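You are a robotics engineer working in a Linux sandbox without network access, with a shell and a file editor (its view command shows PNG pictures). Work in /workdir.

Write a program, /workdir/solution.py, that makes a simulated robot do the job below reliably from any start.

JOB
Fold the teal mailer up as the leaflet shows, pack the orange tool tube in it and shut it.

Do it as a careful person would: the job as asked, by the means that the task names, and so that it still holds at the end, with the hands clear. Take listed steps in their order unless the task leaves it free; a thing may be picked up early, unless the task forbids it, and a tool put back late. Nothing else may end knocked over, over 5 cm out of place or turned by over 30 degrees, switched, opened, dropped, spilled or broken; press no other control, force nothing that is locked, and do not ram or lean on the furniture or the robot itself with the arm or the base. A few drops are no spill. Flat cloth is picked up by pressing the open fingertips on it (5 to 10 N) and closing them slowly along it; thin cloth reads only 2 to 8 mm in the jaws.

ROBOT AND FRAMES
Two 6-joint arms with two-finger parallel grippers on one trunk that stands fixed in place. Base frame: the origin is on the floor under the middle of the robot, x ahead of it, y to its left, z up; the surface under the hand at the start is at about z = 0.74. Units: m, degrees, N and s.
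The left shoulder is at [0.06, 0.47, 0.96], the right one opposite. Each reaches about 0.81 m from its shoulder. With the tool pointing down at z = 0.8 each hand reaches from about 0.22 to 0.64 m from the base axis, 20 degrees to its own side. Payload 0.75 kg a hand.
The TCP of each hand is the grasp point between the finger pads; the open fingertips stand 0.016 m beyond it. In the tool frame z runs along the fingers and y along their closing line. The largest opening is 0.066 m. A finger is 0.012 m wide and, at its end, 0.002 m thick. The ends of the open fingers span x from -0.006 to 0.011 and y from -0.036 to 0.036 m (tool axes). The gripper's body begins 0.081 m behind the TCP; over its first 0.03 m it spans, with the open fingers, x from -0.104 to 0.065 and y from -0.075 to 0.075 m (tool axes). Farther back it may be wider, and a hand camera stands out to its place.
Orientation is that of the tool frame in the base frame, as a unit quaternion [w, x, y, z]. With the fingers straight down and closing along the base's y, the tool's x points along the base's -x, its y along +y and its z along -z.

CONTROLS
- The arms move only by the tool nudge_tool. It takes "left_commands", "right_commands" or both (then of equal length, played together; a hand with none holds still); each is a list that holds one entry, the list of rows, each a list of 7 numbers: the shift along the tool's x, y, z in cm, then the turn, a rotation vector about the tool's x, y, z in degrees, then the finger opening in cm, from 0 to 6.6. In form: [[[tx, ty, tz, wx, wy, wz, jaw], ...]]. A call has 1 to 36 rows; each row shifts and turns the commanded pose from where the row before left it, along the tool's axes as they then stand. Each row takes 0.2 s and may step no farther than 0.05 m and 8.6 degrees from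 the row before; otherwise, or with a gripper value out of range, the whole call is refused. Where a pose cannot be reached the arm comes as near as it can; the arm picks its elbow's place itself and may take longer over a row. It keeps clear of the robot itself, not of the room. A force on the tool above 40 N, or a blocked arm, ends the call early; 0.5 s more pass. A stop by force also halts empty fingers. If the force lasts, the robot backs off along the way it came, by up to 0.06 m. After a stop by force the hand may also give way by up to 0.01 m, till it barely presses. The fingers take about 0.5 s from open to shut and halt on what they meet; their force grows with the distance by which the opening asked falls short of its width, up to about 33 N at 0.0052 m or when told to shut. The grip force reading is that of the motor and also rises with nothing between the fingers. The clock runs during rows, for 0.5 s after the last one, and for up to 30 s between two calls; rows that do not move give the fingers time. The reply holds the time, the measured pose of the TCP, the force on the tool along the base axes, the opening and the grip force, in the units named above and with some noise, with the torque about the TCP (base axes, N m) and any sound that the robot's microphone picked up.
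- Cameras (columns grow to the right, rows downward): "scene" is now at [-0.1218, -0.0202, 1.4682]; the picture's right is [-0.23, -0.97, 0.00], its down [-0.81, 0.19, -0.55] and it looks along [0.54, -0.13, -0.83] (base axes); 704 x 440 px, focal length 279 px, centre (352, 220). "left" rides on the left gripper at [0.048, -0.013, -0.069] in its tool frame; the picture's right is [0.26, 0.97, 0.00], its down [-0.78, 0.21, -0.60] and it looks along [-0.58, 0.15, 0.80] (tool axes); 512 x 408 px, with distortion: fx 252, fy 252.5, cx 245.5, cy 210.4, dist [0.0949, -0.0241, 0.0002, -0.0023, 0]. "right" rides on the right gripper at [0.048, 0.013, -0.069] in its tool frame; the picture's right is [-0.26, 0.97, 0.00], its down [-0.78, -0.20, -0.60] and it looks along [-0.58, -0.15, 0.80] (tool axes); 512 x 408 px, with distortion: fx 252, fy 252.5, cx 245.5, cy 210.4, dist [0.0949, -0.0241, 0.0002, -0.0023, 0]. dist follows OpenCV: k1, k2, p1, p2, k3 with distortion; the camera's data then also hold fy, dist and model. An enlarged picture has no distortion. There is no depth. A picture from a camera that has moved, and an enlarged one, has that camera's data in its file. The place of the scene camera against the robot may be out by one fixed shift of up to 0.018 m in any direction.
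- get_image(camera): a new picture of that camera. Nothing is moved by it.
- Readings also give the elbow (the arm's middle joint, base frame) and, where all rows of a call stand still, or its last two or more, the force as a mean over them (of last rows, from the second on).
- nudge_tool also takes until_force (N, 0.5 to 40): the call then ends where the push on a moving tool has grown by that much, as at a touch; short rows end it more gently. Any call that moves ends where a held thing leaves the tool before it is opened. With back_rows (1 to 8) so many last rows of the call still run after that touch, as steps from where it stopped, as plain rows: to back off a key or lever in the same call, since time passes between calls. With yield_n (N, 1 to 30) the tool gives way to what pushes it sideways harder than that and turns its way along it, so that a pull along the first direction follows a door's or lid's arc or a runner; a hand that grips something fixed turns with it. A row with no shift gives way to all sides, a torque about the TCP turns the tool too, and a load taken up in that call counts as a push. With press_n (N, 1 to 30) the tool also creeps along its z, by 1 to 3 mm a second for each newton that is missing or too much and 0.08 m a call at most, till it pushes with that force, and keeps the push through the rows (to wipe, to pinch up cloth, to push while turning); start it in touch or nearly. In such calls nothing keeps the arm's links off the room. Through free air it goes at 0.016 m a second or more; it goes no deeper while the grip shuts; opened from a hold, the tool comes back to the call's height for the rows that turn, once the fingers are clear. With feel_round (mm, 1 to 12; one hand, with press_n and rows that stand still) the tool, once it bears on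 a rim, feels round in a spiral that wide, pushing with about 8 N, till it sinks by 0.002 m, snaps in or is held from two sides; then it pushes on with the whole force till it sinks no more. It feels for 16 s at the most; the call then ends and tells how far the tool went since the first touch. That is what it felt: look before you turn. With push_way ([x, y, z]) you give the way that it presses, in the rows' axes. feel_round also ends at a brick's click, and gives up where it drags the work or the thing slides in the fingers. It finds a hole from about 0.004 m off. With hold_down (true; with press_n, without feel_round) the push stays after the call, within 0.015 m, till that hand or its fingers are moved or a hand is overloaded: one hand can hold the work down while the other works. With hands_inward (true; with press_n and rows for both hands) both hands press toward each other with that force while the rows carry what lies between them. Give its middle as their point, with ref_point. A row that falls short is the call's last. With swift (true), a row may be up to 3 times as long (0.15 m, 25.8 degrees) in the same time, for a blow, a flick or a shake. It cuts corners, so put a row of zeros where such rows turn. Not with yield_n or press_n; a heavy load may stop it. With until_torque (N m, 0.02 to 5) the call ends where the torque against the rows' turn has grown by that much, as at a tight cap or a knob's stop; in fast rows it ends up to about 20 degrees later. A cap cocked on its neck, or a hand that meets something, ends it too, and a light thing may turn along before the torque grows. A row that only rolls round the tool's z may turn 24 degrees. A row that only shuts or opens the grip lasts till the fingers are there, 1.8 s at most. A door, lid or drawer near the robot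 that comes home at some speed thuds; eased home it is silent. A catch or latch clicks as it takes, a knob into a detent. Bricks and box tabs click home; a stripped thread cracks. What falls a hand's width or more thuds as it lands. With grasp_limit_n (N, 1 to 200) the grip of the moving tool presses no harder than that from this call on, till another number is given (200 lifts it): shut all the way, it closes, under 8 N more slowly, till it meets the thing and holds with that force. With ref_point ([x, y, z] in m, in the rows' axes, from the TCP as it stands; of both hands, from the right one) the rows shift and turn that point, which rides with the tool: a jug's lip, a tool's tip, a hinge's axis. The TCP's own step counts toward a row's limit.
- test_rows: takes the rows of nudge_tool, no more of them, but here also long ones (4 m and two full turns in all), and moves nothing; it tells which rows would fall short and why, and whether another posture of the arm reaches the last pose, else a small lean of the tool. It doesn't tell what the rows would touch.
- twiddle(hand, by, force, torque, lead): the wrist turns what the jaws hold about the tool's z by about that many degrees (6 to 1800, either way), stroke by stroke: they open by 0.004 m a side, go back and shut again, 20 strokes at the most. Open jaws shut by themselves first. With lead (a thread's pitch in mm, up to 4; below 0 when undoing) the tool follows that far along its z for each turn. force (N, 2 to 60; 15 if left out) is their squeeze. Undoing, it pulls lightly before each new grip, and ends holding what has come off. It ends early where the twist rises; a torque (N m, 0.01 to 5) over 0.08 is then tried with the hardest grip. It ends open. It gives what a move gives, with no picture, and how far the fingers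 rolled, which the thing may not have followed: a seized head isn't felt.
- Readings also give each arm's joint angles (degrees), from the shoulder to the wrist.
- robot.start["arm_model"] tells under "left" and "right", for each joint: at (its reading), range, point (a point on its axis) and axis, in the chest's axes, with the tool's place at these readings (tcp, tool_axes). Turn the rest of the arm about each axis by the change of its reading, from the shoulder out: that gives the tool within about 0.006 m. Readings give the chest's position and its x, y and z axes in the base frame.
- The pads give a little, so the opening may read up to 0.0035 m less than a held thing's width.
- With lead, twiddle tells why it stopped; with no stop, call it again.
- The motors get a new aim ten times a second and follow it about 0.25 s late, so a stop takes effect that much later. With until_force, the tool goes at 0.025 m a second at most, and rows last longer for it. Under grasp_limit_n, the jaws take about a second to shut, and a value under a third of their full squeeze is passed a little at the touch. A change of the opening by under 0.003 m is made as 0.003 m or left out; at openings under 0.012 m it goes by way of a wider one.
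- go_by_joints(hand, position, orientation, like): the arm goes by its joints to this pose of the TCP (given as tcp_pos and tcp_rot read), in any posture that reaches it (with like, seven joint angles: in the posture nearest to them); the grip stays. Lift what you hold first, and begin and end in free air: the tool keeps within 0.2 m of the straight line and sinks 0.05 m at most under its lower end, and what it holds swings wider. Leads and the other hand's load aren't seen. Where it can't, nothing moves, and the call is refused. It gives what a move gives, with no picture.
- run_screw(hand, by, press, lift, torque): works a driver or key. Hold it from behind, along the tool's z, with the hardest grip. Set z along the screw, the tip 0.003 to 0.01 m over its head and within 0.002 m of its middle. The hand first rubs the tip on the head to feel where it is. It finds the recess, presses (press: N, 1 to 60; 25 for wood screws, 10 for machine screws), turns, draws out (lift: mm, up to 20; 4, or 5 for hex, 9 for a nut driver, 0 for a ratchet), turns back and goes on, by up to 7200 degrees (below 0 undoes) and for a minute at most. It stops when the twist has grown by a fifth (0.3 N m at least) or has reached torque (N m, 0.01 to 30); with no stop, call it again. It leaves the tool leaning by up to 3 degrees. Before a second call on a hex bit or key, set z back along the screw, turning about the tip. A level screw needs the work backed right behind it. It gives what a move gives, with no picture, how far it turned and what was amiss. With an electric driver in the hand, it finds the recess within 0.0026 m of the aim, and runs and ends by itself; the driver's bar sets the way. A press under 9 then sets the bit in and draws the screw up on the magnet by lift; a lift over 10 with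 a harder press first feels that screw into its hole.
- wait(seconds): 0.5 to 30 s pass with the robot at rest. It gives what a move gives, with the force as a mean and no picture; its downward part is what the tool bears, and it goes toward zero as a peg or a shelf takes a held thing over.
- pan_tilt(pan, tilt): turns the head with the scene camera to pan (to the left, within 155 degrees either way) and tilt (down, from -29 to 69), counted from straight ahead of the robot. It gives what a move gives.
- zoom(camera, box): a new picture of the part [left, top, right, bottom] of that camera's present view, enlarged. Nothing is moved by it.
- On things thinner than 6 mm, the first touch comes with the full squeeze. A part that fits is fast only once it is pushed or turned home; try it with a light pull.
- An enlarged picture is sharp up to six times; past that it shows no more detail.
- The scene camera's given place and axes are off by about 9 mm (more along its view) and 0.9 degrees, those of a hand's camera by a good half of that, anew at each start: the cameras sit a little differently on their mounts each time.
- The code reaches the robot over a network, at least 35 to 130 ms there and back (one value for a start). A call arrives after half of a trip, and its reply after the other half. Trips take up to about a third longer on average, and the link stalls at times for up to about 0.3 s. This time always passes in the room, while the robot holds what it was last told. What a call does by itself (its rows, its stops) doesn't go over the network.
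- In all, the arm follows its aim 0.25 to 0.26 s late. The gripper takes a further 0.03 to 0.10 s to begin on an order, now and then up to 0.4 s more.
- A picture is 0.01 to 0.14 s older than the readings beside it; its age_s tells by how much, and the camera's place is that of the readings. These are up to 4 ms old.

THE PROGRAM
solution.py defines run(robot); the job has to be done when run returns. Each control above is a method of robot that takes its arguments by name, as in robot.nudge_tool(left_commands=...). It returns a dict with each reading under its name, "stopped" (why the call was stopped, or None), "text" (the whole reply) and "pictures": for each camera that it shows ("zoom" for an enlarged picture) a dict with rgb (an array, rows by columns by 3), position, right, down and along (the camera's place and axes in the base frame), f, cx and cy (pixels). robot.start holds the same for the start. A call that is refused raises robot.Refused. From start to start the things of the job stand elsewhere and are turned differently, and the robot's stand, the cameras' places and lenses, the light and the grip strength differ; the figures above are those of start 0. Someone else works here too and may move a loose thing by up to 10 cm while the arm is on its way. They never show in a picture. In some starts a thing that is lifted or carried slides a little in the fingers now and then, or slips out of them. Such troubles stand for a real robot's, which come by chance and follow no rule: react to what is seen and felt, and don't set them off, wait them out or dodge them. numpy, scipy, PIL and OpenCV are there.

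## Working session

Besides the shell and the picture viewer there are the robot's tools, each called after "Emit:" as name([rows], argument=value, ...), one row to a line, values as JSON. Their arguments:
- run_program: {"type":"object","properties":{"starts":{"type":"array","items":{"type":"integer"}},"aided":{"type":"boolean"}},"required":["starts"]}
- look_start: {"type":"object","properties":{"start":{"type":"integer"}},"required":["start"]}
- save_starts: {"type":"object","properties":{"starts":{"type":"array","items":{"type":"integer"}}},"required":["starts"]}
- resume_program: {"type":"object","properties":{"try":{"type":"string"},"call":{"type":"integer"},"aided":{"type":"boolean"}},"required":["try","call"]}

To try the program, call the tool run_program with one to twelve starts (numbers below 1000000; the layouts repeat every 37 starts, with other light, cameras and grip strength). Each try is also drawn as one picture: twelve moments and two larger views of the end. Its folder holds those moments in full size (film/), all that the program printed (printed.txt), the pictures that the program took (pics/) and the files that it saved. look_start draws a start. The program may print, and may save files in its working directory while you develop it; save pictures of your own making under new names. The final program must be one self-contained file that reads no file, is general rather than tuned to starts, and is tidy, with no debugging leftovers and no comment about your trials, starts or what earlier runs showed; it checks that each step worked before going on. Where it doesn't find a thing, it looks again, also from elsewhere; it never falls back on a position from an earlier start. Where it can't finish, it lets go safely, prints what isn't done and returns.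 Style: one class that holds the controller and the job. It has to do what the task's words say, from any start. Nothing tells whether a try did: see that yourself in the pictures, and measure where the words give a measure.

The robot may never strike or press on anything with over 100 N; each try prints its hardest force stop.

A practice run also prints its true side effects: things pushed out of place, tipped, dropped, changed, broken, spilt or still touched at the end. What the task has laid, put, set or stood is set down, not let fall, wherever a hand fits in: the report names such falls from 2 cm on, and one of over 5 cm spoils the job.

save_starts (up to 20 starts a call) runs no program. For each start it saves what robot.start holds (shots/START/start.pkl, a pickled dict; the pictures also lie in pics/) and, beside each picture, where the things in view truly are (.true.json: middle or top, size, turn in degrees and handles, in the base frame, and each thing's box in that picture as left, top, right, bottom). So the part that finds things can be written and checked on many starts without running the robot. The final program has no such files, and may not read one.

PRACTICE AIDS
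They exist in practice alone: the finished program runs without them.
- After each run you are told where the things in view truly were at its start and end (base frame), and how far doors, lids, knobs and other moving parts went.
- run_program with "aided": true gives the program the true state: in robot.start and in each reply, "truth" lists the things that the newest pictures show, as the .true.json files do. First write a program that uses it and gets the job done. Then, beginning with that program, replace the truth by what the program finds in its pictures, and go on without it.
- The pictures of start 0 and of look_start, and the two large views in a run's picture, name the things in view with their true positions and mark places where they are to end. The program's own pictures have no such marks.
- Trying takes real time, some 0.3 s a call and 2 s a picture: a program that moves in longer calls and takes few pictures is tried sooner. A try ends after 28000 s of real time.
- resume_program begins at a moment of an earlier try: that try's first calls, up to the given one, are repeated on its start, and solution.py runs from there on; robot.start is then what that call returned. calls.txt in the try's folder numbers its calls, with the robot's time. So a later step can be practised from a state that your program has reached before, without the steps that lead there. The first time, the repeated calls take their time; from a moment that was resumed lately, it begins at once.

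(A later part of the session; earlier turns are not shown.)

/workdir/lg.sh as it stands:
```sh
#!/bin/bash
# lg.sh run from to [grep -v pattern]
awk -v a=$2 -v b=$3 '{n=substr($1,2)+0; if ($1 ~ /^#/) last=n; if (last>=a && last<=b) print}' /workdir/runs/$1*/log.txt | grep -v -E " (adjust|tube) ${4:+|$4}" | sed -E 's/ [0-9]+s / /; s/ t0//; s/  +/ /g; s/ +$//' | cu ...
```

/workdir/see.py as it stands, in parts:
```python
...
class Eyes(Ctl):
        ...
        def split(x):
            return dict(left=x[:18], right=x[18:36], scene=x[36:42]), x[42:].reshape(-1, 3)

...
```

Emit:
run_program(starts=[3,6,9,12], aided=true)

```text
start 3: the program ran to its end; ended at 1281 s after 834 calls; force stops 1, the hardest at 40 N; side effects: none; picture: runs/059_start3/film.png
truly, at the start (base frame, m): teal mailer middle [0.289, 0.02, 0.742], turned -70.0 degrees; orange tool tube middle [0.508, 0.075, 0.756], turned -139.0 degrees; teal mailer inside top [0.293, 0.022, 0.743], turned -70.0 degrees; teal mailer right outer wall middle [0.331, -0.092, 0.742], turned to 0.0 degrees (shut 90.0, open 0.0); teal mailer right wall top middle [0.341, -0.121, 0.742], turned to -0.0 degrees (shut 90.0, open 0.0); teal mailer right back ear middle [0.406, -0.059, 0.742], turned to 0.0 degrees (shut 90.0, open 0.0); teal mailer right inner wall middle [0.351, -0.148, 0.742], turned to -0.0 degrees (shut 90.0, open 0.0); teal mailer right front ear middle [0.252, -0.116, 0.741], turned to 0.0 degrees (shut 90.0, open 0.0); teal mailer back wall middle [0.368, 0.049, 0.742], turned to -0.0 degrees (shut 90.0, open 0.0); teal mailer front wall middle [0.212, -0.008, 0.742], turned to 0.0 degrees (shut 90.0, open 0.0); teal mailer right lid wing middle [0.48, -0.018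, 0.742], turned to 0.0 degrees (shut 90.0, open 0.0); teal mailer lid middle [0.444, 0.077, 0.741], turned to -0.0 degrees (shut 90.0, open 0.0); teal mailer left outer wall middle [0.248, 0.133, 0.742], turned to -0.0 degrees (shut 90.0, open 0.0); teal mailer left back ear middle [0.327, 0.156, 0.742], turned to 0.0 degrees (shut 90.0, open 0.0); teal mailer left lid wing middle [0.41, 0.172, 0.742], turned to 0.0 degrees (shut 90.0, open 0.0); teal mailer tuck flap middle [0.517, 0.103, 0.741], turned to 0.0 degrees (shut 90.0, open 0.0)
truly, at the end (base frame, m): teal mailer middle [0.38, -0.003, 0.741], turned -86.0 degrees; orange tool tube middle [0.375, -0.002, 0.756], turned -87.0 degrees; teal mailer inside top [0.384, -0.003, 0.743], turned -86.0 degrees; pin block middle [0.428, 0.535, 0.752], turned -90.0 degrees; drilled hub middle [0.389, 0.638, 0.754], turned -110.0 degrees; teal mailer right wall top middle [0.386, -0.093, 0.794], turned to 92.5 degrees (shut 90.0, open 0.0); teal mailer right back ear middle [0.417, -0.091, 0.766], turned to 89.5 degrees (shut 90.0, open 0.0); teal mailer right outer wall middle [0.386, -0.096, 0.768], turned to 89.5 degrees (shut 90.0, open 0.0); teal mailer right lid wing middle [0.386, -0.082, 0.773], turned to 97.6 degrees (shut 90.0, open 0.0); teal mailer right inner wall middle [0.386, -0.089, 0.768], turned to 86.7 degrees (shut 90.0, open 0.0); teal mailer right front ear middle [0.354, -0.095, 0.767], turned to 89.5 degrees (shut 90.0, open 0.0); leaflet middle [0.745, -0.141, 0.873], turned -89.0 degrees; teal mailer lid middle [0.381, -0.003, 0.792], turned to 91.4 degrees (shut 90.0, open 0.0); yellow hose plug middle [0.424, -0.489, 0.747], turned 0.0 degrees; teal mailer back wall middle [0.436,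 0.001, 0.768], turned to 90.9 degrees (shut 90.0, open 0.0); red hose plug middle [0.334, -0.469, 0.747], turned 0.0 degrees
truly, parts that move: teal mailer right outer wall turns from 90 (shut) to 0 (open) degrees: 0 at the start, -0.1 to 90.5 on the way, 89.5 at the end; teal mailer right wall top turns from 90 (shut) to 0 (open) degrees: -0 at the start, -0.4 to 99.3 on the way, 92.5 at the end; teal mailer right back ear turns from 90 (shut) to 0 (open) degrees: 0 at the start, -24.5 to 172 on the way, 89.5 at the end; teal mailer right inner wall turns from 90 (shut) to 0 (open) degrees: -0 at the start, -0 to 109.2 on the way, 86.7 at the end; teal mailer right front ear turns from 90 (shut) to 0 (open) degrees: 0 at the start, -37.9 to 172 on the way, 89.5 at the end; teal mailer back wall turns from 90 (shut) to 0 (open) degrees: -0 at the start, -0 to 146.6 on the way, 90.9 at the end; teal mailer front wall turns from 90 (shut) to 0 (open) degrees: 0 at the start, 0 to 150.8 on the way, 89.4 at the end; teal mailer right lid wing turns from 90 (shut) to 0 (open) degrees: 0 at the start, -2.8 to 172 on the way, 97.6 at the end
While trying to raise the back wall: stopped in row 5 (right hand): the force on the tool passed its limit at 40 N (the readings are from after the stop); the commanded pose is now the measured one
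FINISHED 1281.1
{'slide the mailer': 3, 'raise the back wall': 2, 'fold the left side': 2, 'fold the right side': 5, 'shut the lid': 2}

start 6: the program ran to its end; ended at 816 s after 498 calls; force stops 0; side effects: none; picture: runs/059_start6/film.png
truly, at the start (base frame, m): teal mailer middle [0.254, -0.052, 0.741], turned -104.0 degrees; orange tool tube middle [0.438, 0.139, 0.753], turned -35.0 degrees; teal mailer inside top [0.258, -0.053, 0.743], turned -104.0 degrees; teal mailer back wall middle [0.335, -0.072, 0.741], turned to -0.0 degrees (shut 90.0, open 0.0); teal mailer right back ear middle [0.306, -0.183, 0.741], turned to 0.0 degrees (shut 90.0, open 0.0); teal mailer lid middle [0.414, -0.091, 0.741], turned to -0.0 degrees (shut 90.0, open 0.0); teal mailer right lid wing middle [0.391, -0.19, 0.741], turned to 0.0 degrees (shut 90.0, open 0.0); teal mailer left inner wall middle [0.297, 0.122, 0.741], turned to 0.0 degrees (shut 90.0, open 0.0); teal mailer right outer wall middle [0.225, -0.168, 0.741], turned to -0.0 degrees (shut 90.0, open 0.0); teal mailer left wall top middle [0.29, 0.094, 0.741], turned to 0.0 degrees (shut 90.0, open 0.0); teal mailer left outer wall middle [0.283, 0.065, 0.741], turned to -0.0 degrees (shut 90.0, open 0.0); teal mailer left back ear middle [0.361, 0.04, 0.741], turned to 0.0 degrees (shut 90.0, open 0.0); teal mailer right wall top middle [0.218, -0.197, 0.741], turned to 0.0 degrees (shut 90.0, open 0.0); teal mailer tuck flap middle [0.489, -0.11, 0.741], turned to -0.0 degrees (shut 90.0, open 0.0); teal mailer left lid wing middle [0.439, 0.007, 0.741], turned to 0.0 degrees (shut 90.0, open 0.0); teal mailer right inner wall middle [0.211, -0.225, 0.741], turned to 0.0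 degrees (shut 90.0, open 0.0)
truly, at the end (base frame, m): teal mailer middle [0.421, 0.003, 0.741], turned -90.0 degrees; orange tool tube middle [0.492, 0.41, 0.753], turned 24.0 degrees; teal mailer inside top [0.425, 0.003, 0.743], turned -90.0 degrees; teal mailer right lid wing middle [0.501, -0.097, 0.848], turned to 0.1 degrees (shut 90.0, open 0.0); teal mailer left lid wing middle [0.5, 0.105, 0.848], turned to -1.4 degrees (shut 90.0, open 0.0); teal mailer right inner wall middle [0.423, -0.176, 0.742], turned to 0.1 degrees (shut 90.0, open 0.0); teal mailer tuck flap middle [0.516, 0.004, 0.923], turned to -0.0 degrees (shut 90.0, open 0.0); teal mailer right back ear middle [0.494, -0.108, 0.764], turned to -25.1 degrees (shut 90.0, open 0.0); teal mailer left inner wall middle [0.42, 0.182, 0.742], turned to 0.1 degrees (shut 90.0, open 0.0); teal mailer right wall top middle [0.422, -0.147, 0.742], turned to -0.1 degrees (shut 90.0, open 0.0); teal mailer left back ear middle [0.492, 0.116, 0.764], turned to -24.9 degrees (shut 90.0, open 0.0); teal mailer left wall top middle [0.42, 0.153, 0.742], turned to -0.2 degrees (shut 90.0, open 0.0); yellow hose plug middle [0.374, -0.439, 0.747], turned 0.0 degrees; teal mailer right outer wall middle [0.422, -0.117, 0.742], turned to 0.0 degrees (shut 90.0, open 0.0); teal mailer right front ear middle [0.352, -0.107, 0.768], turned to -38.6 degrees (shut 90.0, open 0.0); teal mailer lid middle [0.5, 0.004, 0.847], turned to -0.6 degrees (shut 90.0, open 0.0)
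truly, parts that move: teal mailer back wall turns from 90 (shut) to 0 (open) degrees: -0 at the start, -0 to 157.3 on the way, 76.3 at the end; teal mailer right back ear turns from 90 (shut) to 0 (open) degrees: 0 at the start, -62.2 to 0 on the way, -25.1 at the end; teal mailer lid turns from 90 (shut) to 0 (open) degrees: -0 at the start, -9.4 to 1.4 on the way, -0.6 at the end; teal mailer right lid wing turns from 90 (shut) to 0 (open) degrees: 0 at the start, 0 to 0.1 on the way, 0.1 at the end; teal mailer left inner wall turns from 90 (shut) to 0 (open) degrees: 0 at the start, 0 to 0.5 on the way, 0.1 at the end; teal mailer right outer wall turns from 90 (shut) to 0 (open) degrees: -0 at the start, -0.1 to 0.9 on the way, 0 at the end; teal mailer left wall top turns from 90 (shut) to 0 (open) degrees: 0 at the start, -0.4 to 1 on the way, -0.2 at the end; teal mailer left outer wall turns from 90 (shut) to 0 (open) degrees: -0 at the start, -0.1 to 1 on the way, 0 at the end
While trying to raise the front wall: the front wall has slipped from the jaws
While trying to raise the front wall: the front wall has slipped from the jaws
FAILED could not raise the front wall
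{'slide the mailer': 7, 'raise the back wall': 2, 'raise the front wall': 6}

start 9: the program ran to its end; ended at 1251 s after 806 calls; force stops 3, the hardest at 56 N; side effects: mailer lid is still touched; picture: runs/059_start9/film.png
truly, at the start (base frame, m): teal mailer middle [0.313, 0.0, 0.741], turned -81.0 degrees; orange tool tube middle [0.516, 0.224, 0.753], turned -32.0 degrees; teal mailer inside top [0.317, 0.001, 0.743], turned -81.0 degrees; teal mailer left back ear middle [0.376, 0.126, 0.741], turned to 0.0 degrees (shut 90.0, open 0.0); teal mailer left inner wall middle [0.285, 0.177, 0.741], turned to 0.0 degrees (shut 90.0, open 0.0); teal mailer left wall top middle [0.289, 0.148, 0.741], turned to 0.0 degrees (shut 90.0, open 0.0); teal mailer left outer wall middle [0.294, 0.119, 0.741], turned to -0.0 degrees (shut 90.0, open 0.0); teal mailer left lid wing middle [0.461, 0.126, 0.741], turned to 0.0 degrees (shut 90.0, open 0.0); teal mailer right outer wall middle [0.331, -0.118, 0.741], turned to -0.0 degrees (shut 90.0, open 0.0); teal mailer right wall top middle [0.336, -0.148, 0.741], turned to 0.0 degrees (shut 90.0, open 0.0); teal mailer right inner wall middle [0.341, -0.177, 0.741], turned to 0.0 degrees (shut 90.0, open 0.0); teal mailer right front ear middle [0.25, -0.126, 0.741], turned to -0.0 degrees (shut 90.0, open 0.0); teal mailer right back ear middle [0.411, -0.1, 0.741], turned to 0.0 degrees (shut 90.0, open 0.0); teal mailer left front ear middle [0.214, 0.101, 0.741], turned to -0.0 degrees (shut 90.0, open 0.0); teal mailer back wall middle [0.395, 0.013, 0.741], turned to -0.0 degrees (shut 90.0, open 0.0); teal mailer lid middle [0.475, 0.026, 0.741], turned to -0.0 degrees (shut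 90.0, open 0.0)
truly, at the end (base frame, m): teal mailer middle [0.517, 0.478, 0.851], turned -45.0 degrees; orange tool tube middle [0.5, 0.441, 0.827], turned -45.0 degrees; teal mailer lid middle [0.48, 0.439, 0.956], turned to 10.9 degrees (shut 90.0, open 0.0); teal mailer tuck flap middle [0.434, 0.393, 0.967], turned to 71.2 degrees (shut 90.0, open 0.0); teal mailer right lid wing middle [0.528, 0.376, 0.939], turned to 98.4 degrees (shut 90.0, open 0.0); teal mailer left lid wing middle [0.417, 0.488, 0.941], turned to 98.3 degrees (shut 90.0, open 0.0); teal mailer back wall middle [0.528, 0.487, 0.912], turned to 88.5 degrees (shut 90.0, open 0.0); teal mailer right wall top middle [0.551, 0.384, 0.883], turned to 92.4 degrees (shut 90.0, open 0.0); teal mailer right back ear middle [0.581, 0.413, 0.891], turned to 89.5 degrees (shut 90.0, open 0.0); teal mailer left wall top middle [0.425, 0.512, 0.885], turned to 92.3 degrees (shut 90.0, open 0.0); teal mailer left back ear middle [0.454, 0.541, 0.894], turned to 89.5 degrees (shut 90.0, open 0.0); teal mailer right inner wall middle [0.563, 0.401, 0.866], turned to 86.8 degrees (shut 90.0, open 0.0); teal mailer right outer wall middle [0.568, 0.396, 0.866], turned to 89.5 degrees (shut 90.0, open 0.0); teal mailer left inner wall middle [0.442, 0.524, 0.869], turned to 86.9 degrees (shut 90.0, open 0.0); teal mailer left outer wall middle [0.437, 0.529, 0.869], turned to 89.5 degrees (shut 90.0, open 0.0); teal mailer front wall middle [0.477, 0.439, 0.823], turned to 89.6 degrees (shut 90.0, open 0.0)
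truly, parts that move: teal mailer left back ear turns from 90 (shut) to 0 (open) degrees: 0 at the start, -23.6 to 172 on the way, 89.5 at the end; teal mailer left inner wall turns from 90 (shut) to 0 (open) degrees: 0 at the start, -0.1 to 108.8 on the way, 86.9 at the end; teal mailer left wall top turns from 90 (shut) to 0 (open) degrees: 0 at the start, -0.4 to 98.3 on the way, 92.3 at the end; teal mailer left outer wall turns from 90 (shut) to 0 (open) degrees: -0 at the start, -0.1 to 90.8 on the way, 89.5 at the end; teal mailer left lid wing turns from 90 (shut) to 0 (open) degrees: 0 at the start, -3.4 to 172 on the way, 98.3 at the end; teal mailer right outer wall turns from 90 (shut) to 0 (open) degrees: -0 at the start, -0.1 to 90.5 on the way, 89.5 at the end; teal mailer right wall top turns from 90 (shut) to 0 (open) degrees: 0 at the start, -0.4 to 99.2 on the way, 92.4 at the end; teal mailer right inner wall turns from 90 (shut) to 0 (open) degrees: 0 at the start, -0.1 to 108.6 on the way, 86.8 at the end
While trying to fold the left side: stopped in row 2 (right hand): the force on the tool passed its limit at 40 N (the readings are from after the stop); the commanded pose is now the measured one
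While trying to shut the lid: stopped in row 3 (left hand): the force on the tool passed its limit at 44 N (the readings are from after the stop); the commanded pose is now the measured one
While trying to shut the lid: stopped in row 2 (left hand): the force on the tool passed its limit at 56 N (the readings are from after the stop); the commanded pose is now the measured one
FAILED the mailer is not where it was expected
{'slide the mailer': 3, 'fold the left side': 3, 'fold the right side': 4, 'shut the lid': 2}

start 12: the program ran to its end; ended at 1049 s after 641 calls; force stops 0; side effects: none; picture: runs/059_start12/film.png
truly, at the start (base frame, m): teal mailer middle [0.392, -0.112, 0.741], turned -127.0 degrees; orange tool tube middle [0.545, 0.103, 0.753], turned 5.0 degrees; teal mailer inside top [0.395, -0.114, 0.743], turned -127.0 degrees; teal mailer left front ear middle [0.395, 0.029, 0.741], turned to -0.0 degrees (shut 90.0, open 0.0); teal mailer left inner wall middle [0.499, 0.032, 0.741], turned to 0.0 degrees (shut 90.0, open 0.0); teal mailer left wall top middle [0.482, 0.008, 0.741], turned to 0.0 degrees (shut 90.0, open 0.0); teal mailer right back ear middle [0.389, -0.253, 0.741], turned to 0.0 degrees (shut 90.0, open 0.0); teal mailer left outer wall middle [0.464, -0.016, 0.741], turned to -0.0 degrees (shut 90.0, open 0.0); teal mailer right outer wall middle [0.32, -0.208, 0.741], turned to -0.0 degrees (shut 90.0, open 0.0); teal mailer right lid wing middle [0.464, -0.292, 0.741], turned to 0.0 degrees (shut 90.0, open 0.0); teal mailer right wall top middle [0.302, -0.232, 0.741], turned to 0.0 degrees (shut 90.0, open 0.0); teal mailer back wall middle [0.459, -0.162, 0.741], turned to -0.0 degrees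 (shut 90.0, open 0.0); teal mailer right inner wall middle [0.285, -0.256, 0.741], turned to 0.0 degrees (shut 90.0, open 0.0); teal mailer lid middle [0.524, -0.21, 0.741], turned to -0.0 degrees (shut 90.0, open 0.0); teal mailer front wall middle [0.326, -0.062, 0.741], turned to 0.0 degrees (shut 90.0, open 0.0); teal mailer right front ear middle [0.258, -0.155, 0.741], turned to -0.0 degrees (shut 90.0, open 0.0)
truly, at the end (base frame, m): teal mailer middle [0.387, 0.004, 0.741], turned -90.0 degrees; orange tool tube middle [0.485, 0.394, 0.753], turned 36.0 degrees; teal mailer inside top [0.391, 0.004, 0.743], turned -90.0 degrees; teal mailer right lid wing middle [0.448, -0.097, 0.851], turned to 0.8 degrees (shut 90.0, open 0.0); teal mailer left lid wing middle [0.448, 0.105, 0.851], turned to -1.2 degrees (shut 90.0, open 0.0); teal mailer tuck flap middle [0.451, 0.004, 0.927], turned to -0.0 degrees (shut 90.0, open 0.0); teal mailer left wall top middle [0.386, 0.094, 0.794], turned to 94.7 degrees (shut 90.0, open 0.0); teal mailer right inner wall middle [0.387, -0.175, 0.742], turned to 0.0 degrees (shut 90.0, open 0.0); teal mailer left back ear middle [0.419, 0.094, 0.767], turned to 89.5 degrees (shut 90.0, open 0.0); teal mailer right wall top middle [0.387, -0.146, 0.742], turned to -0.1 degrees (shut 90.0, open 0.0); teal mailer right back ear middle [0.42, -0.085, 0.767], turned to 91.8 degrees (shut 90.0, open 0.0); pin block middle [0.478, 0.535, 0.752], turned -90.0 degrees; teal mailer left outer wall middle [0.386, 0.098, 0.768], turned to 89.5 degrees (shut 90.0, open 0.0); teal mailer lid middle [0.447, 0.004, 0.849], turned to -1.3 degrees (shut 90.0, open 0.0); teal mailer left inner wall middle [0.386, 0.09, 0.768], turned to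 84.5 degrees (shut 90.0, open 0.0); yellow hose plug middle [0.474, -0.489, 0.747], turned 0.0 degrees
truly, parts that move: teal mailer left front ear turns from 90 (shut) to 0 (open) degrees: -0 at the start, -55.8 to 172 on the way, 89.5 at the end; teal mailer left inner wall turns from 90 (shut) to 0 (open) degrees: 0 at the start, 0 to 108.6 on the way, 84.5 at the end; teal mailer left wall top turns from 90 (shut) to 0 (open) degrees: 0 at the start, -0.2 to 98.4 on the way, 94.7 at the end; teal mailer right back ear turns from 90 (shut) to 0 (open) degrees: 0 at the start, -26.2 to 172 on the way, 91.8 at the end; teal mailer left outer wall turns from 90 (shut) to 0 (open) degrees: -0 at the start, -0.1 to 90.6 on the way, 89.5 at the end; teal mailer right outer wall turns from 90 (shut) to 0 (open) degrees: -0 at the start, -4.6 to 0.5 on the way, 0 at the end; teal mailer right lid wing turns from 90 (shut) to 0 (open) degrees: 0 at the start, 0 to 1.1 on the way, 0.8 at the end; teal mailer right wall top turns from 90 (shut) to 0 (open) degrees: 0 at the start, -0.5 to 1.4 on the way, -0.1 at the end
While trying to fold the left side: the left hand cannot reach [0.359 0.083 0.801]
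While trying to fold the left side: the left hand cannot reach [0.362 0.081 0.801]
FAILED could not fold the left side
{'slide the mailer': 6, 'raise the front wall': 2, 'fold the left side': 6}
```

```bash
cd /workdir; ./lg.sh 059_start3 88 240 'under|pry | in | arc | grip|alone| up ' | grep -v "^#[0-9]* look.*|$" | sed -E 's/ n[0-9]+ M\[[^]]*\] -?[0-9]+//' | grep -E "STEP|pressed|STOP|tipped" | cut -c1-120; echo; ./lg.sh 059_start3 330 834 | grep -E -B1 "STEP" | sed -E 's/ n[0-9]+ M\[[^]]*\] -?[0-9]+//; s/ [lr][fb]e=[0-9()?]+//g' | grep -v '^--' | cut -c1-150
```

```text
#103 STEP raise the back wall
#143 tipped 25.5 75.8 36.0 2.9 lerr[ 0 -1 4]
#152 pressed 12.0 3.2 26.6 7.3 30.6 | bw=143 lbe=-15 rbe=-14 | M[-1 -3 0] -1 rerr[ 6 -2 5]
#154 pressed 14.9 1.0 25.6 7.2 29.4 | bw=144 lbe=-19 rbe=-18 | M[-1 -3 0] -1 rerr[ 5 -2 4]
#156 pressed 15.8 0.1 25.1 7.2 28.9 | bw=146 lbe=-22 rbe=-22 | M[-1 -3 0] -1 rerr[ 4 -2 4]
#158 pressed 15.8 -0.7 24.7 7.3 28.5 | bw=146 lbe=-24 rbe=-23 | M[-1 -3 0] -1 rerr[ 4 -2 3]
#160 pressed 15.2 -1.3 24.4 7.5 28.2 | bw=147 lbe=-25 rbe=-24 | M[-2 -3 0] -1 rerr[ 4 -2 3]
#166 STEP slide the mailer
#181 STEP raise the front wall
#221 tipped 25.9 78.5 33.7 3.2
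#230 pressed 12.0 -3.8 21.7 3.6 27.0 | bw=73 fw=149 lbe=-5 lfe=-30 rbe=-10 rfe=-30 | M[-1 -1 0] -0
#232 pressed 8.6 -4.8 21.3 3.3 26.4 | bw=73 fw=150 lbe=-5 lfe=-35 rbe=-10 rfe=-35 | M[-1 -1 0] -0
#234 pressed 7.0 -5.1 21.1 3.3 26.1 | bw=73 fw=151 lbe=-5 lfe=-37 rbe=-10 rfe=-37 | M[-1 -1 0] -0
#236 pressed 7.0 -5.3 21.0 3.3 26.0 | bw=73 fw=151 lbe=-5 lfe=-38 rbe=-10 rfe=-38 | M[-1 -1 0] -0

#337 look 386 -3 0 sh0.79 | fw=84? bw=80? rfe=-18
#338 STEP fold the right front ear
#364 look 386 -2 0 sh0.78 | fw=86? bw=80?
#365 STEP bring the back wall upright
#382 look 383 -2 2 sh0.81 | fw=86? bw=86?
#383 STEP fold the left side
#436 look 384 1 2 sh0.78 | fw=87? bw=87? lo=89 lt=30(93) li=31(86)
#437 STEP fold the left side
#469 look 386 3 2 sh0.85 | fw=87? bw=88? lo=89 lt=92 li=90(86)
#470 STEP fold the right side
#524 look 387 1 2 sh0.88 | fw=88? bw=89? lo=89? lt=92? li=90? ro=89 rt=66(93) ri=56(86)
#525 STEP fold the right side
#557 look 387 1 2 sh0.82 | fw=89? bw=89? lo=89? lt=92? li=90? ro=89 rt=39(88) ri=45(91)
#558 STEP fold the right side
#590 look 388 -1 2 sh0.89 | fw=88? bw=89? lo=89? lt=92? li=90? ro=89 rt=66(94) ri=57(86)
#591 STEP fold the right side
#623 look 388 -1 2 sh0.89 | fw=88? bw=89? lo=89? lt=92? li=90? ro=89 rt=66(93) ri=60(86)
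#624 STEP fold the right side
#656 look 389 -2 2 sh0.89 | fw=89? bw=89? lo=89? lt=92? li=90? ro=89 rt=86(93) ri=87
#657 STEP fold the left wing
#683 look 387 -6 4 sh0.83 | fw=89 bw=89? lo=89? lt=92? li=90? lw=99 ro=89 rt=85(93) ri=87
#684 STEP fold the right wing
#731 look 384 -2 3 sh0.77 | fw=88? bw=92? l=-4(0) t=5(1) lo=89 lt=92 li=90? lw=99 ro=89 rt=86(92
#732 STEP shut the lid
#786 look 383 -1 4 sh0.77 | fw=89? bw=93? l=36(91) t=83? lo=89? lt=92? li=90? lw=99? ro=90 rt=85(
#786 STEP shut the lid
```

```bash
cd /workdir && cat > lg.sh <<'E'
#!/bin/bash
# lg.sh run from to [grep -v pattern]; K=keys to keep
awk -v a=$2 -v b=$3 '{n=substr($1,2)+0; if ($1 ~ /^#/) last=n; if (last>=a && last<=b) print}' /workdir/runs/$1*/log.txt | grep -v -E " (adjust|tube) ${4:+|$4}" | sed -E 's/ [0-9]+s / /; s/ t0//; s/ n[0-9]+ M/ M/; s/\[ +/[/g' | python3 -c "
import sys,re,os
K=os.environ.get('K')
for l in sys.stdin:
    if K: l=re.sub(r' ([a-z]+)=[-0-9()?]+',lambda m:m.group(0) if m.group(1) in K.split() else '',l)
    l=re.sub(r'(-?\d+)\.0\b',r'\1',l); l=re.sub(' +',' ',l).replace('| |','|').replace('| M','M').rstrip()
    print(l[:int(os.environ.get('W',150))])"
E
K="l t fw" ./lg.sh 059_start3 732 834; echo; K="l t fw" ./lg.sh 059_start9 700 810
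```

```text
#732 STEP shut the lid
#735 look 384 -2 3 sh0.76 M[-4 -2 -1] -0 | fw=88 l=-4(0) t=6(1)
#737 look 384 -2 3 sh0.75 M[-3 -2 -1] -0 | fw=88 l=-5(0) t=6(1)
#742 grip 1.9 | fw=89 M[-3 -2 1] -0 lerr[0 0 -6] rerr[0 2 5]
#744 tuck | fw=89 l=3 t=83 M[-3 -2 0] -0 lerr[2 0 10] rerr[1 2 5]
#746 bent | fw=89 t=43 M[-3 -2 0] -0 rerr[1 2 5]
#748 shut 3 50 43.8 rerr[1 2 5]
#749 shut 6 66 48 rerr[1 2 5]
#751 shut 8 84 48 | fw=90 l=10 t=85 M[-3 -2 0] -0 rerr[1 2 5]
#753 shut 8 100 40.3 | fw=90 l=10 t=106 M[-3 -2 0] -0 rerr[1 2 5]
#754 shut 12 108 34.6 lerr[4 0 5] rerr[1 2 5]
#755 shut 22 108 37.8 lerr[2 0 4] rerr[1 2 5]
#757 shut 33 108 41.6 | fw=90 l=28 t=108 M[-3 -2 0] -0 lerr[2 0 6] rerr[1 2 5]
#758 shut 44 110 41.9 lerr[-2 -1 -5] rerr[1 2 5]
STOP #759 stopped in row 5 (left hand): the held thing left the tool; the commanded pose is now the measured one
#762 shut 54 113 39.7 | fw=90 l=55 t=118 M[-3 -2 0] -0 rerr[1 1 4]
#765 shut 61 113 39.7 | fw=90 l=61 t=118 M[-3 -2 0] -0 rerr[1 1 4]
#768 shut 67 111 39.7 | fw=90 l=68 t=118 M[-3 -2 0] -0 rerr[1 1 4]
#771 shut 71 109 40.3 | fw=90 l=70 t=116 M[-3 -2 0] -0 rerr[1 1 4]
STOP #772 stopped in row 2 (left hand): the held thing left the tool; the commanded pose is now the measured one
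#775 shut 74 106 37.4 | fw=90 l=75 t=114 M[-3 -2 0] -0 lerr[2 1 -3] rerr[1 1 4]
#777 shut 76 | fw=89 l=76 t=100 M[-4 -1 0] 1 lerr[-12 -4 2] rerr[1 2 4]
#779 shut 84 | fw=89 l=88 t=92 M[-4 -1 0] 1 lerr[-12 -2 -5] rerr[1 1 4]
#781 shut 90 | fw=89 l=92 t=88 M[-4 -1 0] 1 lerr[-11 -1 -3] rerr[1 1 4]
#786 look 383 -1 4 sh0.77 M[-4 -2 -1] 0 | fw=89? l=36(91) t=83?
#786 STEP shut the lid
#789 look 383 -1 4 sh0.74 M[-3 -2 -1] -0 | fw=89 l=36(91) t=83(88)
#791 look 383 -1 4 sh0.74 M[-3 -2 -1] 0 | fw=89 l=36(91) t=83(88)
#796 grip 0 | fw=89 l=91 t=88 M[-3 -2 0] 0 rerr[1 0 4]
#798 tuck | l=91 M[-3 -2 0] 0 lerr[4 17 -31] rerr[1 0 4]
#800 bent | fw=89 l=91 t=88 M[-3 -2 0] 0 rerr[1 0 4]
#802 shut 3 50 44.2 rerr[1 0 4]
#803 shut 6 66 48 rerr[1 0 4]
#805 shut 8 84 48 | fw=90 l=91 t=88 M[-3 -2 0] 0 lerr[3 3 -2] rerr[1 0 4]
#807 shut 8 100 40 | fw=90 l=91 t=88 M[-3 -2 0] 0 lerr[1 2 -3] rerr[1 0 4]
#808 shut 12 108 35.2 rerr[1 0 4]
#809 shut 22 108 35.2 rerr[1 0 4]
#811 shut 33 108 41 | fw=90 l=91 t=88 M[-3 -2 0] 0 lerr[2 -1 5] rerr[1 0 4]
#812 shut 44 110 41 rerr[1 0 4]
#815 shut 54 113 41 | fw=90 l=91 t=88 M[-3 -2 0] 0 rerr[1 0 4]
#817 shut 61 113 41 | fw=90 l=91 t=88 M[-3 -2 0] 0 rerr[1 0 4]
#819 shut 67 111 41 | fw=90 l=91 t=89 M[-3 -2 0] 0 rerr[1 0 4]
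#821 shut 71 109 41 | fw=90 l=91 t=89 M[-3 -2 0] 0 rerr[1 0 4]
#823 shut 74 106 36.2 | fw=90 l=91 t=89 M[-3 -2 0] 0 rerr[1 0 4]
#825 shut 76 | fw=89 l=91 t=89 M[-3 -2 0] 0 lerr[-13 -2 -2] rerr[1 0 4]
#827 shut 84 | fw=89 l=91 t=89 M[-3 -2 0] 0 lerr[-9 1 -6] rerr[1 0 4]
#829 shut 90 | fw=89 l=92 t=88 M[-3 -2 0] 0 lerr[-7 2 -3] rerr[1 0 4]
#834 look 383 -1 4 sh0.86 M[-3 -2 -1] -0 | fw=89? l=90 t=83?

#704 look 392 45 1 sh0.89 M[-2 -5 0] 0 | fw=88 l=-4(0) t=5(1)
#704 offset -11.2
#708 down -8.3 -12.1 17.7 | fw=90 M[-2 -5 0] 0 lerr[1 -1 4]
#712 look 392 46 1 sh0.79 M[-3 -6 -1] 0 | fw=88(90) l=-4(0) t=6(1)
#713 STEP shut the lid
#716 look 392 46 1 sh0.76 M[-3 -6 -1] 0 | fw=88(90) t=6(1)
#718 look 392 46 1 sh0.77 M[-3 -6 -1] 0 | fw=88(90) t=6(1)
#723 grip 2.1 | fw=90 M[-3 -6 0] 0 rerr[2 1 5]
#725 tuck | fw=90 t=99 M[-3 -6 0] 0 lerr[1 -2 3] rerr[2 0 5]
#727 bent | fw=90 t=53 M[-3 -6 0] 0 rerr[2 0 5]
#729 shut 3 50 43.4 rerr[2 0 5]
#730 shut 6 66 48.6 rerr[2 0 5]
#732 shut 8 84 48.6 | fw=90 l=5 t=89 M[-3 -6 0] 0 rerr[2 0 5]
#734 shut 8 100 39.8 | fw=90 l=5 t=109 M[-3 -6 0] 0 rerr[2 0 5]
#735 shut 12 108 36.4 lerr[2 1 3] rerr[2 0 5]
#736 shut 22 108 36.1 lerr[4 0 7] rerr[2 0 5]
#738 shut 33 108 42.1 | fw=90 l=27 t=106 M[-3 -6 0] 0 lerr[0 -3 7] rerr[2 0 5]
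#739 shut 44 110 41.3 lerr[-2 -3 2] rerr[2 0 5]
STOP #740 stopped in row 3 (left hand): the held thing left the tool; the commanded pose is now the measured one
#743 shut 54 113 40 | fw=90 l=58 t=120 M[-3 -6 0] 0 lerr[-1 1 -6] rerr[2 0 5]
#746 shut 61 113 40.3 | fw=90 l=62 t=120 M[-3 -6 0] 0 rerr[2 0 5]
#749 shut 67 111 40.8 | fw=90 l=64 t=119 M[-3 -6 0] 0 rerr[2 0 5]
#751 shut 71 109 40.8 | fw=90 l=70 t=116 M[-3 -6 0] 0 rerr[2 0 5]
STOP #752 stopped in row 2 (left hand): the held thing left the tool; the commanded pose is now the measured one
#755 shut 74 106 37.7 | fw=90 l=70 t=120 M[-2 -6 0] -1 lerr[4 0 2] rerr[2 0 5]
#757 shut 76 | fw=90 l=70 t=102 M[-3 -6 0] 0 lerr[-2 -4 8] rerr[2 0 5]
#759 shut 84 | fw=90 l=70 t=102 M[-3 -6 0] 0 lerr[1 -5 18] rerr[2 0 5]
STOP #760 stopped in row 3 (left hand): the force on the tool passed its limit at 44 N (the readings are from after the stop); the commanded pose is n
#765 look 392 45 1 sh0.88 M[-3 -5 0] 0 | fw=87? l=69?
#765 STEP shut the lid
#768 look 391 46 1 sh0.89 M[-2 -6 0] 0 | fw=88 l=69 t=-4(102)
#770 look 392 50 1 sh0.84 M[-2 -5 1] -0 | fw=88 l=70(41) t=-4(72)
#775 grip 0 | fw=90 l=41 t=72 M[-2 -5 0] -0
#777 tuck | l=53 t=71 M[-2 -5 0] -0 lerr[1 13 -26]
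#779 bent | fw=90 l=42 t=71 M[-2 -5 0] -0
#781 shut 3 50 44.2
#782 shut 6 66 48.4
#784 shut 8 84 48.4 | fw=90 l=42 t=71 M[-2 -5 0] -0
#786 shut 8 100 40.3 | fw=90 l=42 t=71 M[-2 -5 0] -0
#787 shut 12 108 34.3
#788 shut 22 108 37.2
#790 shut 33 108 40.3 | fw=90 l=50 t=71 M[-2 -5 0] -0 lerr[3 0 4]
#791 shut 44 110 40.3
#794 shut 54 113 39.5 | fw=90 l=70 t=71 M[-2 -5 0] -0 lerr[2 0 5]
#797 shut 61 113 37.7 | fw=90 l=71 t=71 M[-2 -5 0] -0 lerr[5 -1 15]
STOP #798 stopped in row 2 (left hand): the force on the tool passed its limit at 56 N (the readings are from after the stop); the commanded pose is n
#803 look 392 50 1 sh0.00 M[132 425 109] 44 t52 | fw=88(90) l=84(11) t=12(71)
#805 look 661 554 44 sh0.33 M[-156 45 110] 1 t51 | fw=87(90) l=18(11) t=-4(71)
```

```bash
cd /workdir && OMP_NUM_THREADS=1 python pv.py 4 0.56 059_start9:746,751,755,757,765,770,794,797 059_start3:771,775,777,786
```

```text
(no output)
```

View /workdir/m.png

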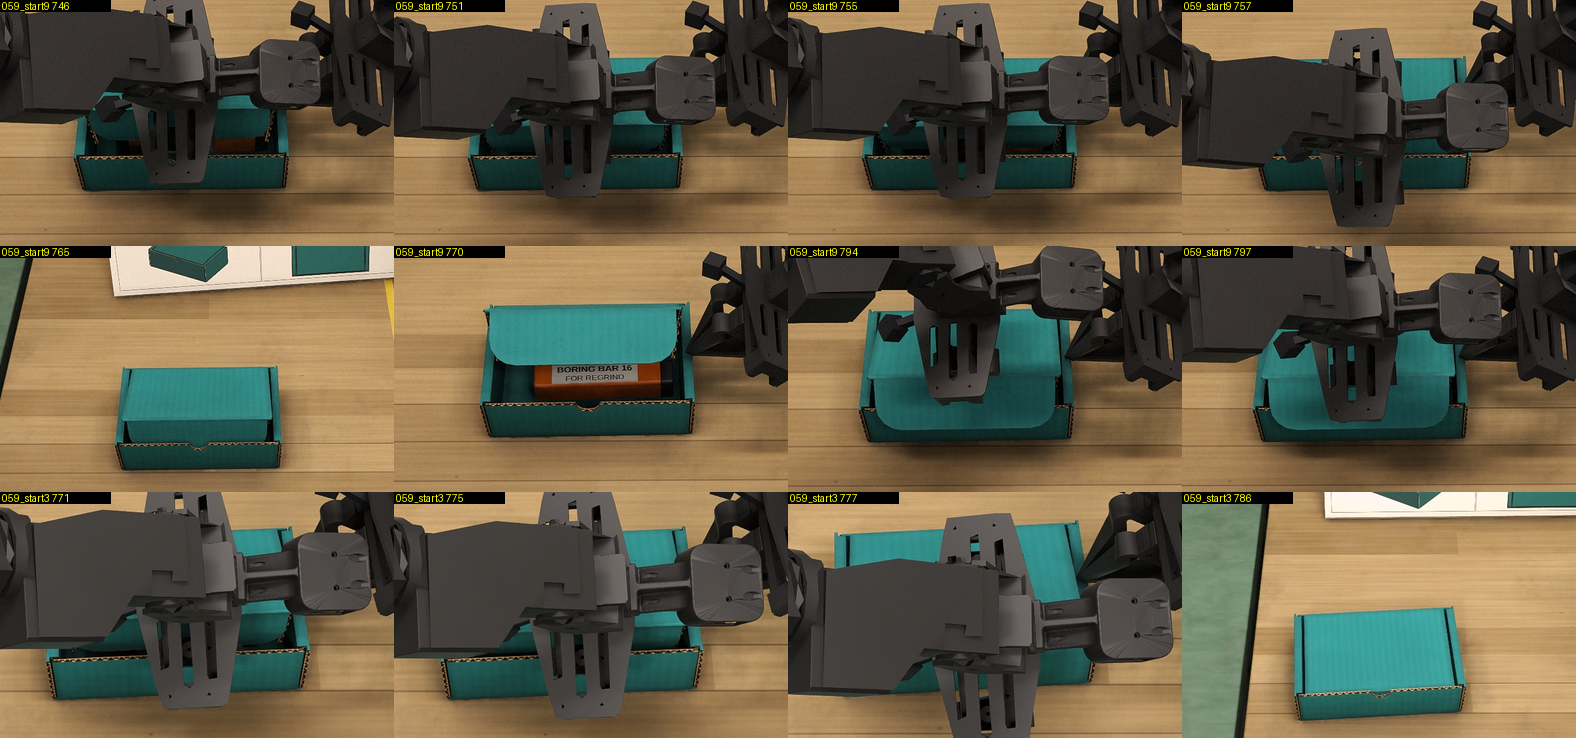

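```bash
cd /workdir && grep -h -E "^#(69[0-9]|70[0-9]|71[0-3]) .*tube" runs/059_start9/log.txt; grep -h -E "offset" -B2 runs/059_start3/log.txt | cut -c1-90; echo; K="bw fw lbe lfe" ./lg.sh 059_start6 100 500 | grep -E "STEP|pressed|STOP|tipped" -B1 | grep -v -E "^--|alone" | awk '/pressed/{p=$0;n++;next} {if(p){print n,p;p="";n=0} print}' | grep -v "look.*bw=14[0-9]\|look.*fw=1[34]" | cut -c1-110
```

```text
#692 1086s tube 492.0 419.0 -34.0 84.7 true 490 407 -32 z13 t0
#692 1086s STEP pack the tube 
#695 1092s tube 492.0 419.0 -34.0 84.9 true 490 407 -32 z13 t0
#703 1106s tube 366.0 56.0 90.0 50.5 true 366 37 -89 z89 t12
#713 1119s tube 390.0 32.0 -88.0 51.4 true 384 27 -88 z16 t0
#722 1131s tube 357.0 -10.0 -86.0 44.0 true 355 -11 -89 z90 t12
#723 1131s look 386 -3 2 sh0.89 n217 M[-3 -2 -1] -0 t0 | fw=89 bw=91 t=5(1) lfe=90 lbe=91?
#723 1131s offset 6.2 lerr[-4  0 -1]

#128 tipped 24.9 76.1 34.8 2.7
#135 look 313 -2 -2 sh0.69 M[4 2 -1] 0 | bw=139(141) lbe=15(-12)
6 #147 pressed 13.6 -1.3 25.5 9.6 27.3 | bw=146 lbe=-23 M[0 0 0] 0 rerr[5 -5 2]
#152 look 294 -2 -3 sh0.87 M[5 1 -1] -0 | bw=84(86)
#153 STEP slide the mailer
#167 look 314 0 0 sh0.85 M[4 2 0] 1 | bw=85? lbe=-4
#168 STEP raise the back wall
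#188 tipped 25.2 77.6 33.5 2.4
5 #205 pressed 8.1 -6.3 23 7.5 20.8 | bw=157 lbe=-62 M[3 1 0] 0 rerr[4 -3 -2]
#210 look 299 2 -2 sh0.82 M[4 2 -1] 0 | bw=94 lbe=-34?
#211 STEP slide the mailer
#225 look 420 -0 0 sh0.86 M[2 2 0] -0 | bw=91? lbe=-34(-32)
#226 STEP raise the front wall
#266 tipped 27.5 79.2 36.3 2.7 lerr[-2 2 4]
4 #281 pressed 7 -3.8 20.5 2.7 27.9 | bw=90 fw=148 lbe=-32 lfe=-27 M[1 3 0] 0 rerr[0 2 3]
#286 look 421 -10 4 sh0.81 M[1 2 -1] 0 | fw=71? bw=90? lfe=-7 lbe=-33?
#287 STEP slide the mailer
#301 look 422 -1 0 sh0.81 M[1 2 0] -0 | fw=71? bw=90? lfe=-8? lbe=-32
#302 STEP raise the front wall
#325 tipped 29.9 77.8 37.6 2.7 lerr[-4 1 6]
4 #340 pressed 8.7 -4.8 18.4 1.8 22.8 | bw=87 fw=155 lbe=-32 lfe=-53 M[1 3 0] -0 rerr[0 3 2]
#345 look 411 -17 3 sh0.81 M[1 3 0] -0 | fw=74? bw=88? lfe=-21 lbe=-33?
#346 STEP slide the mailer
#360 look 421 0 0 sh0.79 M[1 3 1] 1 | fw=73? bw=88? lfe=-21? lbe=-32
#361 STEP raise the front wall
#384 tipped 30.9 77.9 37.1 2.7 lerr[-5 1 5]
4 #399 pressed 7 -4.7 15.6 2.3 19.1 | bw=80 fw=161 lbe=-32 lfe=-73 M[0 1 0] -0 rerr[1 3 2]
#404 look 405 -17 3 sh0.85 M[1 3 0] -0 | fw=79? bw=81? lfe=-36 lbe=-33?
#405 STEP slide the mailer
#419 look 423 -2 1 sh0.79 M[1 3 1] 0 | fw=78? bw=81? lfe=-36? lbe=-32
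#420 STEP raise the front wall
#440 grip 69.7 75.9 44.9 10.8 | bw=80 fw=81 lbe=-32 lfe=-140 M[3 -2 0] 2 lerr[8 0 6]
STOP #441 stopped in row 8 (left hand): the held thing left the tool; the commanded pose is now the measured o
#447 tipped 39.3 85.7 11.6 0 lerr[-13 9 -20]
#450 look 427 -6 2 sh0.80 M[1 3 0] 1 | fw=94? bw=81? lfe=-76(-82) lbe=-32?
#451 STEP raise the front wall
#470 grip 78.4 71.9 50.2 7.5 | bw=81 fw=81 lbe=-31 lfe=-140 M[3 2 0] -0 lerr[0 -4 12]
STOP #471 stopped in row 5 (left hand): the held thing left the tool; the commanded pose is now the measured o
#477 tipped 30.5 82.2 27.3 0 lerr[-4 5 -5]
#482 look 429 52 -4 sh0.79 M[0 1 0] 0 | fw=94 bw=78? lfe=-80(-83) lbe=-25
#483 STEP slide the mailer
#497 look 421 1 0 sh0.79 M[0 2 -1] -0 | fw=94? bw=80? lfe=-83? lbe=-26
#498 STEP raise the front wall
```

```bash
cd /workdir && K="bw fw lfe rfe" ./lg.sh 059_start6 270 320 | cut -c1-120; grep -h "fw=" runs/059_start3/log.txt | sed -n '14,30p' | sed -E 's/.*(#[0-9]+ [0-9]+s [a-z]+).*( fw=[0-9()?]+).*/\1\2/' | tr '\n' ';'; echo; K="bw fw" ./lg.sh 059_start12 150 330 | grep -E "STEP|pressed" -B1 | grep -v "^--" | awk '/pressed/{p=$0;n++;next} {if(p){print n,p;p="";n=0} print}' | cut -c1-100;  K="bw fw" ./lg.sh 059_start9 130 260 | grep -E "STEP|pressed" -B1 | grep -v "^--" | awk '/pressed/{p=$0;n++;next} {if(p){print n,p;p="";n=0} print}' | cut -c1-100
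```

```text
#273 look 425 0 -0 sh0.91 M[1 3 -1] 0 | fw=142 bw=91 lfe=13(-9) rfe=-1(-8)
#275 pressed 12 -2.2 21.3 2.7 28.8 | bw=90 fw=146 lfe=-20 rfe=-19 M[1 3 0] 0 rerr[-1 2 4]
#277 pressed 10.1 -3.4 20.7 2.7 28.1 | bw=90 fw=147 lfe=-25 rfe=-24 M[1 3 0] 0 rerr[0 2 3]
#279 pressed 7 -3.6 20.6 2.7 28 | bw=90 fw=147 lfe=-26 rfe=-26 M[1 3 0] 0 rerr[0 2 3]
#281 pressed 7 -3.8 20.5 2.7 27.9 | bw=90 fw=148 lfe=-27 rfe=-27 M[1 3 0] 0 rerr[0 2 3]
#285 look 421 -10 4 sh0.80 M[1 2 -1] 0 | fw=71? bw=90? lfe=-7 rfe=-12
#286 look 421 -10 4 sh0.81 M[1 2 -1] 0 | fw=71? bw=90? lfe=-7 rfe=-12
#287 STEP slide the mailer
#291 look 421 -10 4 sh0.79 M[1 2 -1] 0 | fw=71? bw=90? lfe=-7 rfe=-11
#295 look 421 -4 2 sh0.79 M[1 2 1] -0 | fw=71? bw=90 lfe=-7 rfe=-11
#297 look 421 -1 0 sh0.79 M[1 3 1] 1 | fw=71? bw=90 lfe=-8 rfe=-12
#301 look 422 -1 0 sh0.81 M[1 2 0] -0 | fw=71? bw=90? lfe=-8? rfe=-11?
#302 STEP raise the front wall
#305 look 422 -1 0 sh0.79 M[1 2 0] -0 | fw=71 bw=90 lfe=-7 rfe=-12
#308 look 422 -1 0 sh0.82 M[1 2 0] -0 | fw=71 bw=90 lfe=-8 rfe=-12
#312 in 84 75.6 33.6 | bw=89 fw=72 lfe=-7 rfe=-12 M[1 2 0] -0
#317 arc 77.2 74 41.5 | bw=89 fw=76 lfe=-4 rfe=-12 M[1 2 0] -0 lerr[1 -2 3]
#319 grip 75.8 73.3 42.6 3 | bw=89 fw=68 lfe=-4 rfe=-12 M[1 2 0] -0 lerr[2 -3 4]
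#241 396s look fw=87?;#246 409s look fw=87;#250 415s look fw=87;#252 417s look fw=87;#256 422s look fw=87?;#260 430s look fw=88;#263 434s look fw=87;#270 446s sweep fw=88;#273 448s sweep fw=88;#276 452s sweep fw=88;#278 453s pinched fw=88;#283 464s look fw=87?;#287 470s look fw=88;#290 474s look fw=87;#297 484s sweep fw=89;#300 487s sweep fw=91;#303 490s sweep fw=80;
#154 look 331 -15 -4 sh0.89 M[2 3 0] 1 | bw=87
#155 STEP slide the mailer
#169 look 421 -14 0 sh0.91 M[0 3 0] 1 | bw=85?
#170 STEP raise the front wall
#217 look 424 -12 3 sh0.91 M[0 3 -1] 0 | fw=142(144) bw=75
4 #225 pressed 7 -5.2 20.8 2.5 26.3 | bw=75 fw=150 M[3 5 0] 0
#230 look 428 -13 2 sh0.89 M[-1 3 0] 1 | fw=84? bw=77?
#231 STEP raise the front wall
#258 look 428 -9 4 sh0.88 M[0 4 0] 0 | fw=142(146) bw=75
4 #266 pressed 7 -7.1 17.9 3.3 22.7 | bw=74 fw=156 M[3 4 0] 0
#271 look 430 -10 4 sh0.89 M[0 3 -1] 0 | fw=91? bw=76?
#272 STEP slide the mailer
#286 look 387 0 0 sh0.87 M[-1 3 0] 1 | fw=91? bw=76?
#287 STEP fold the left back ear
#313 look 386 -0 0 sh0.83 M[0 3 0] 1 | fw=91? bw=82?
#314 STEP ease the front wall for the left front ear
#135 look 344 -0 -2 sh0.79 M[0 -5 -1] 0 | bw=141
5 #145 pressed 14.6 -1.5 23.2 8 28.9 | bw=146 M[-2 -6 0] -1 rerr[3 -3 4]
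#150 look 322 0 -4 sh0.90 M[0 -5 0] -0 | bw=86
#151 STEP slide the mailer
#165 look 422 1 -0 sh0.88 M[-2 -5 1] 0 | bw=84?
#166 STEP raise the front wall
#213 look 422 7 1 sh0.85 M[-2 -5 -1] 0 | fw=142 bw=76
4 #221 pressed 7 -5.7 20.1 3.7 26.4 | bw=76 fw=149 M[0 -4 0] -1
#226 look 423 7 1 sh0.86 M[-3 -5 -1] -0 | fw=85? bw=77?
#227 STEP slide the mailer
#241 look 385 45 -0 sh0.89 M[-2 -6 -1] -1 | fw=85? bw=77?
#242 STEP fold the left back ear
```

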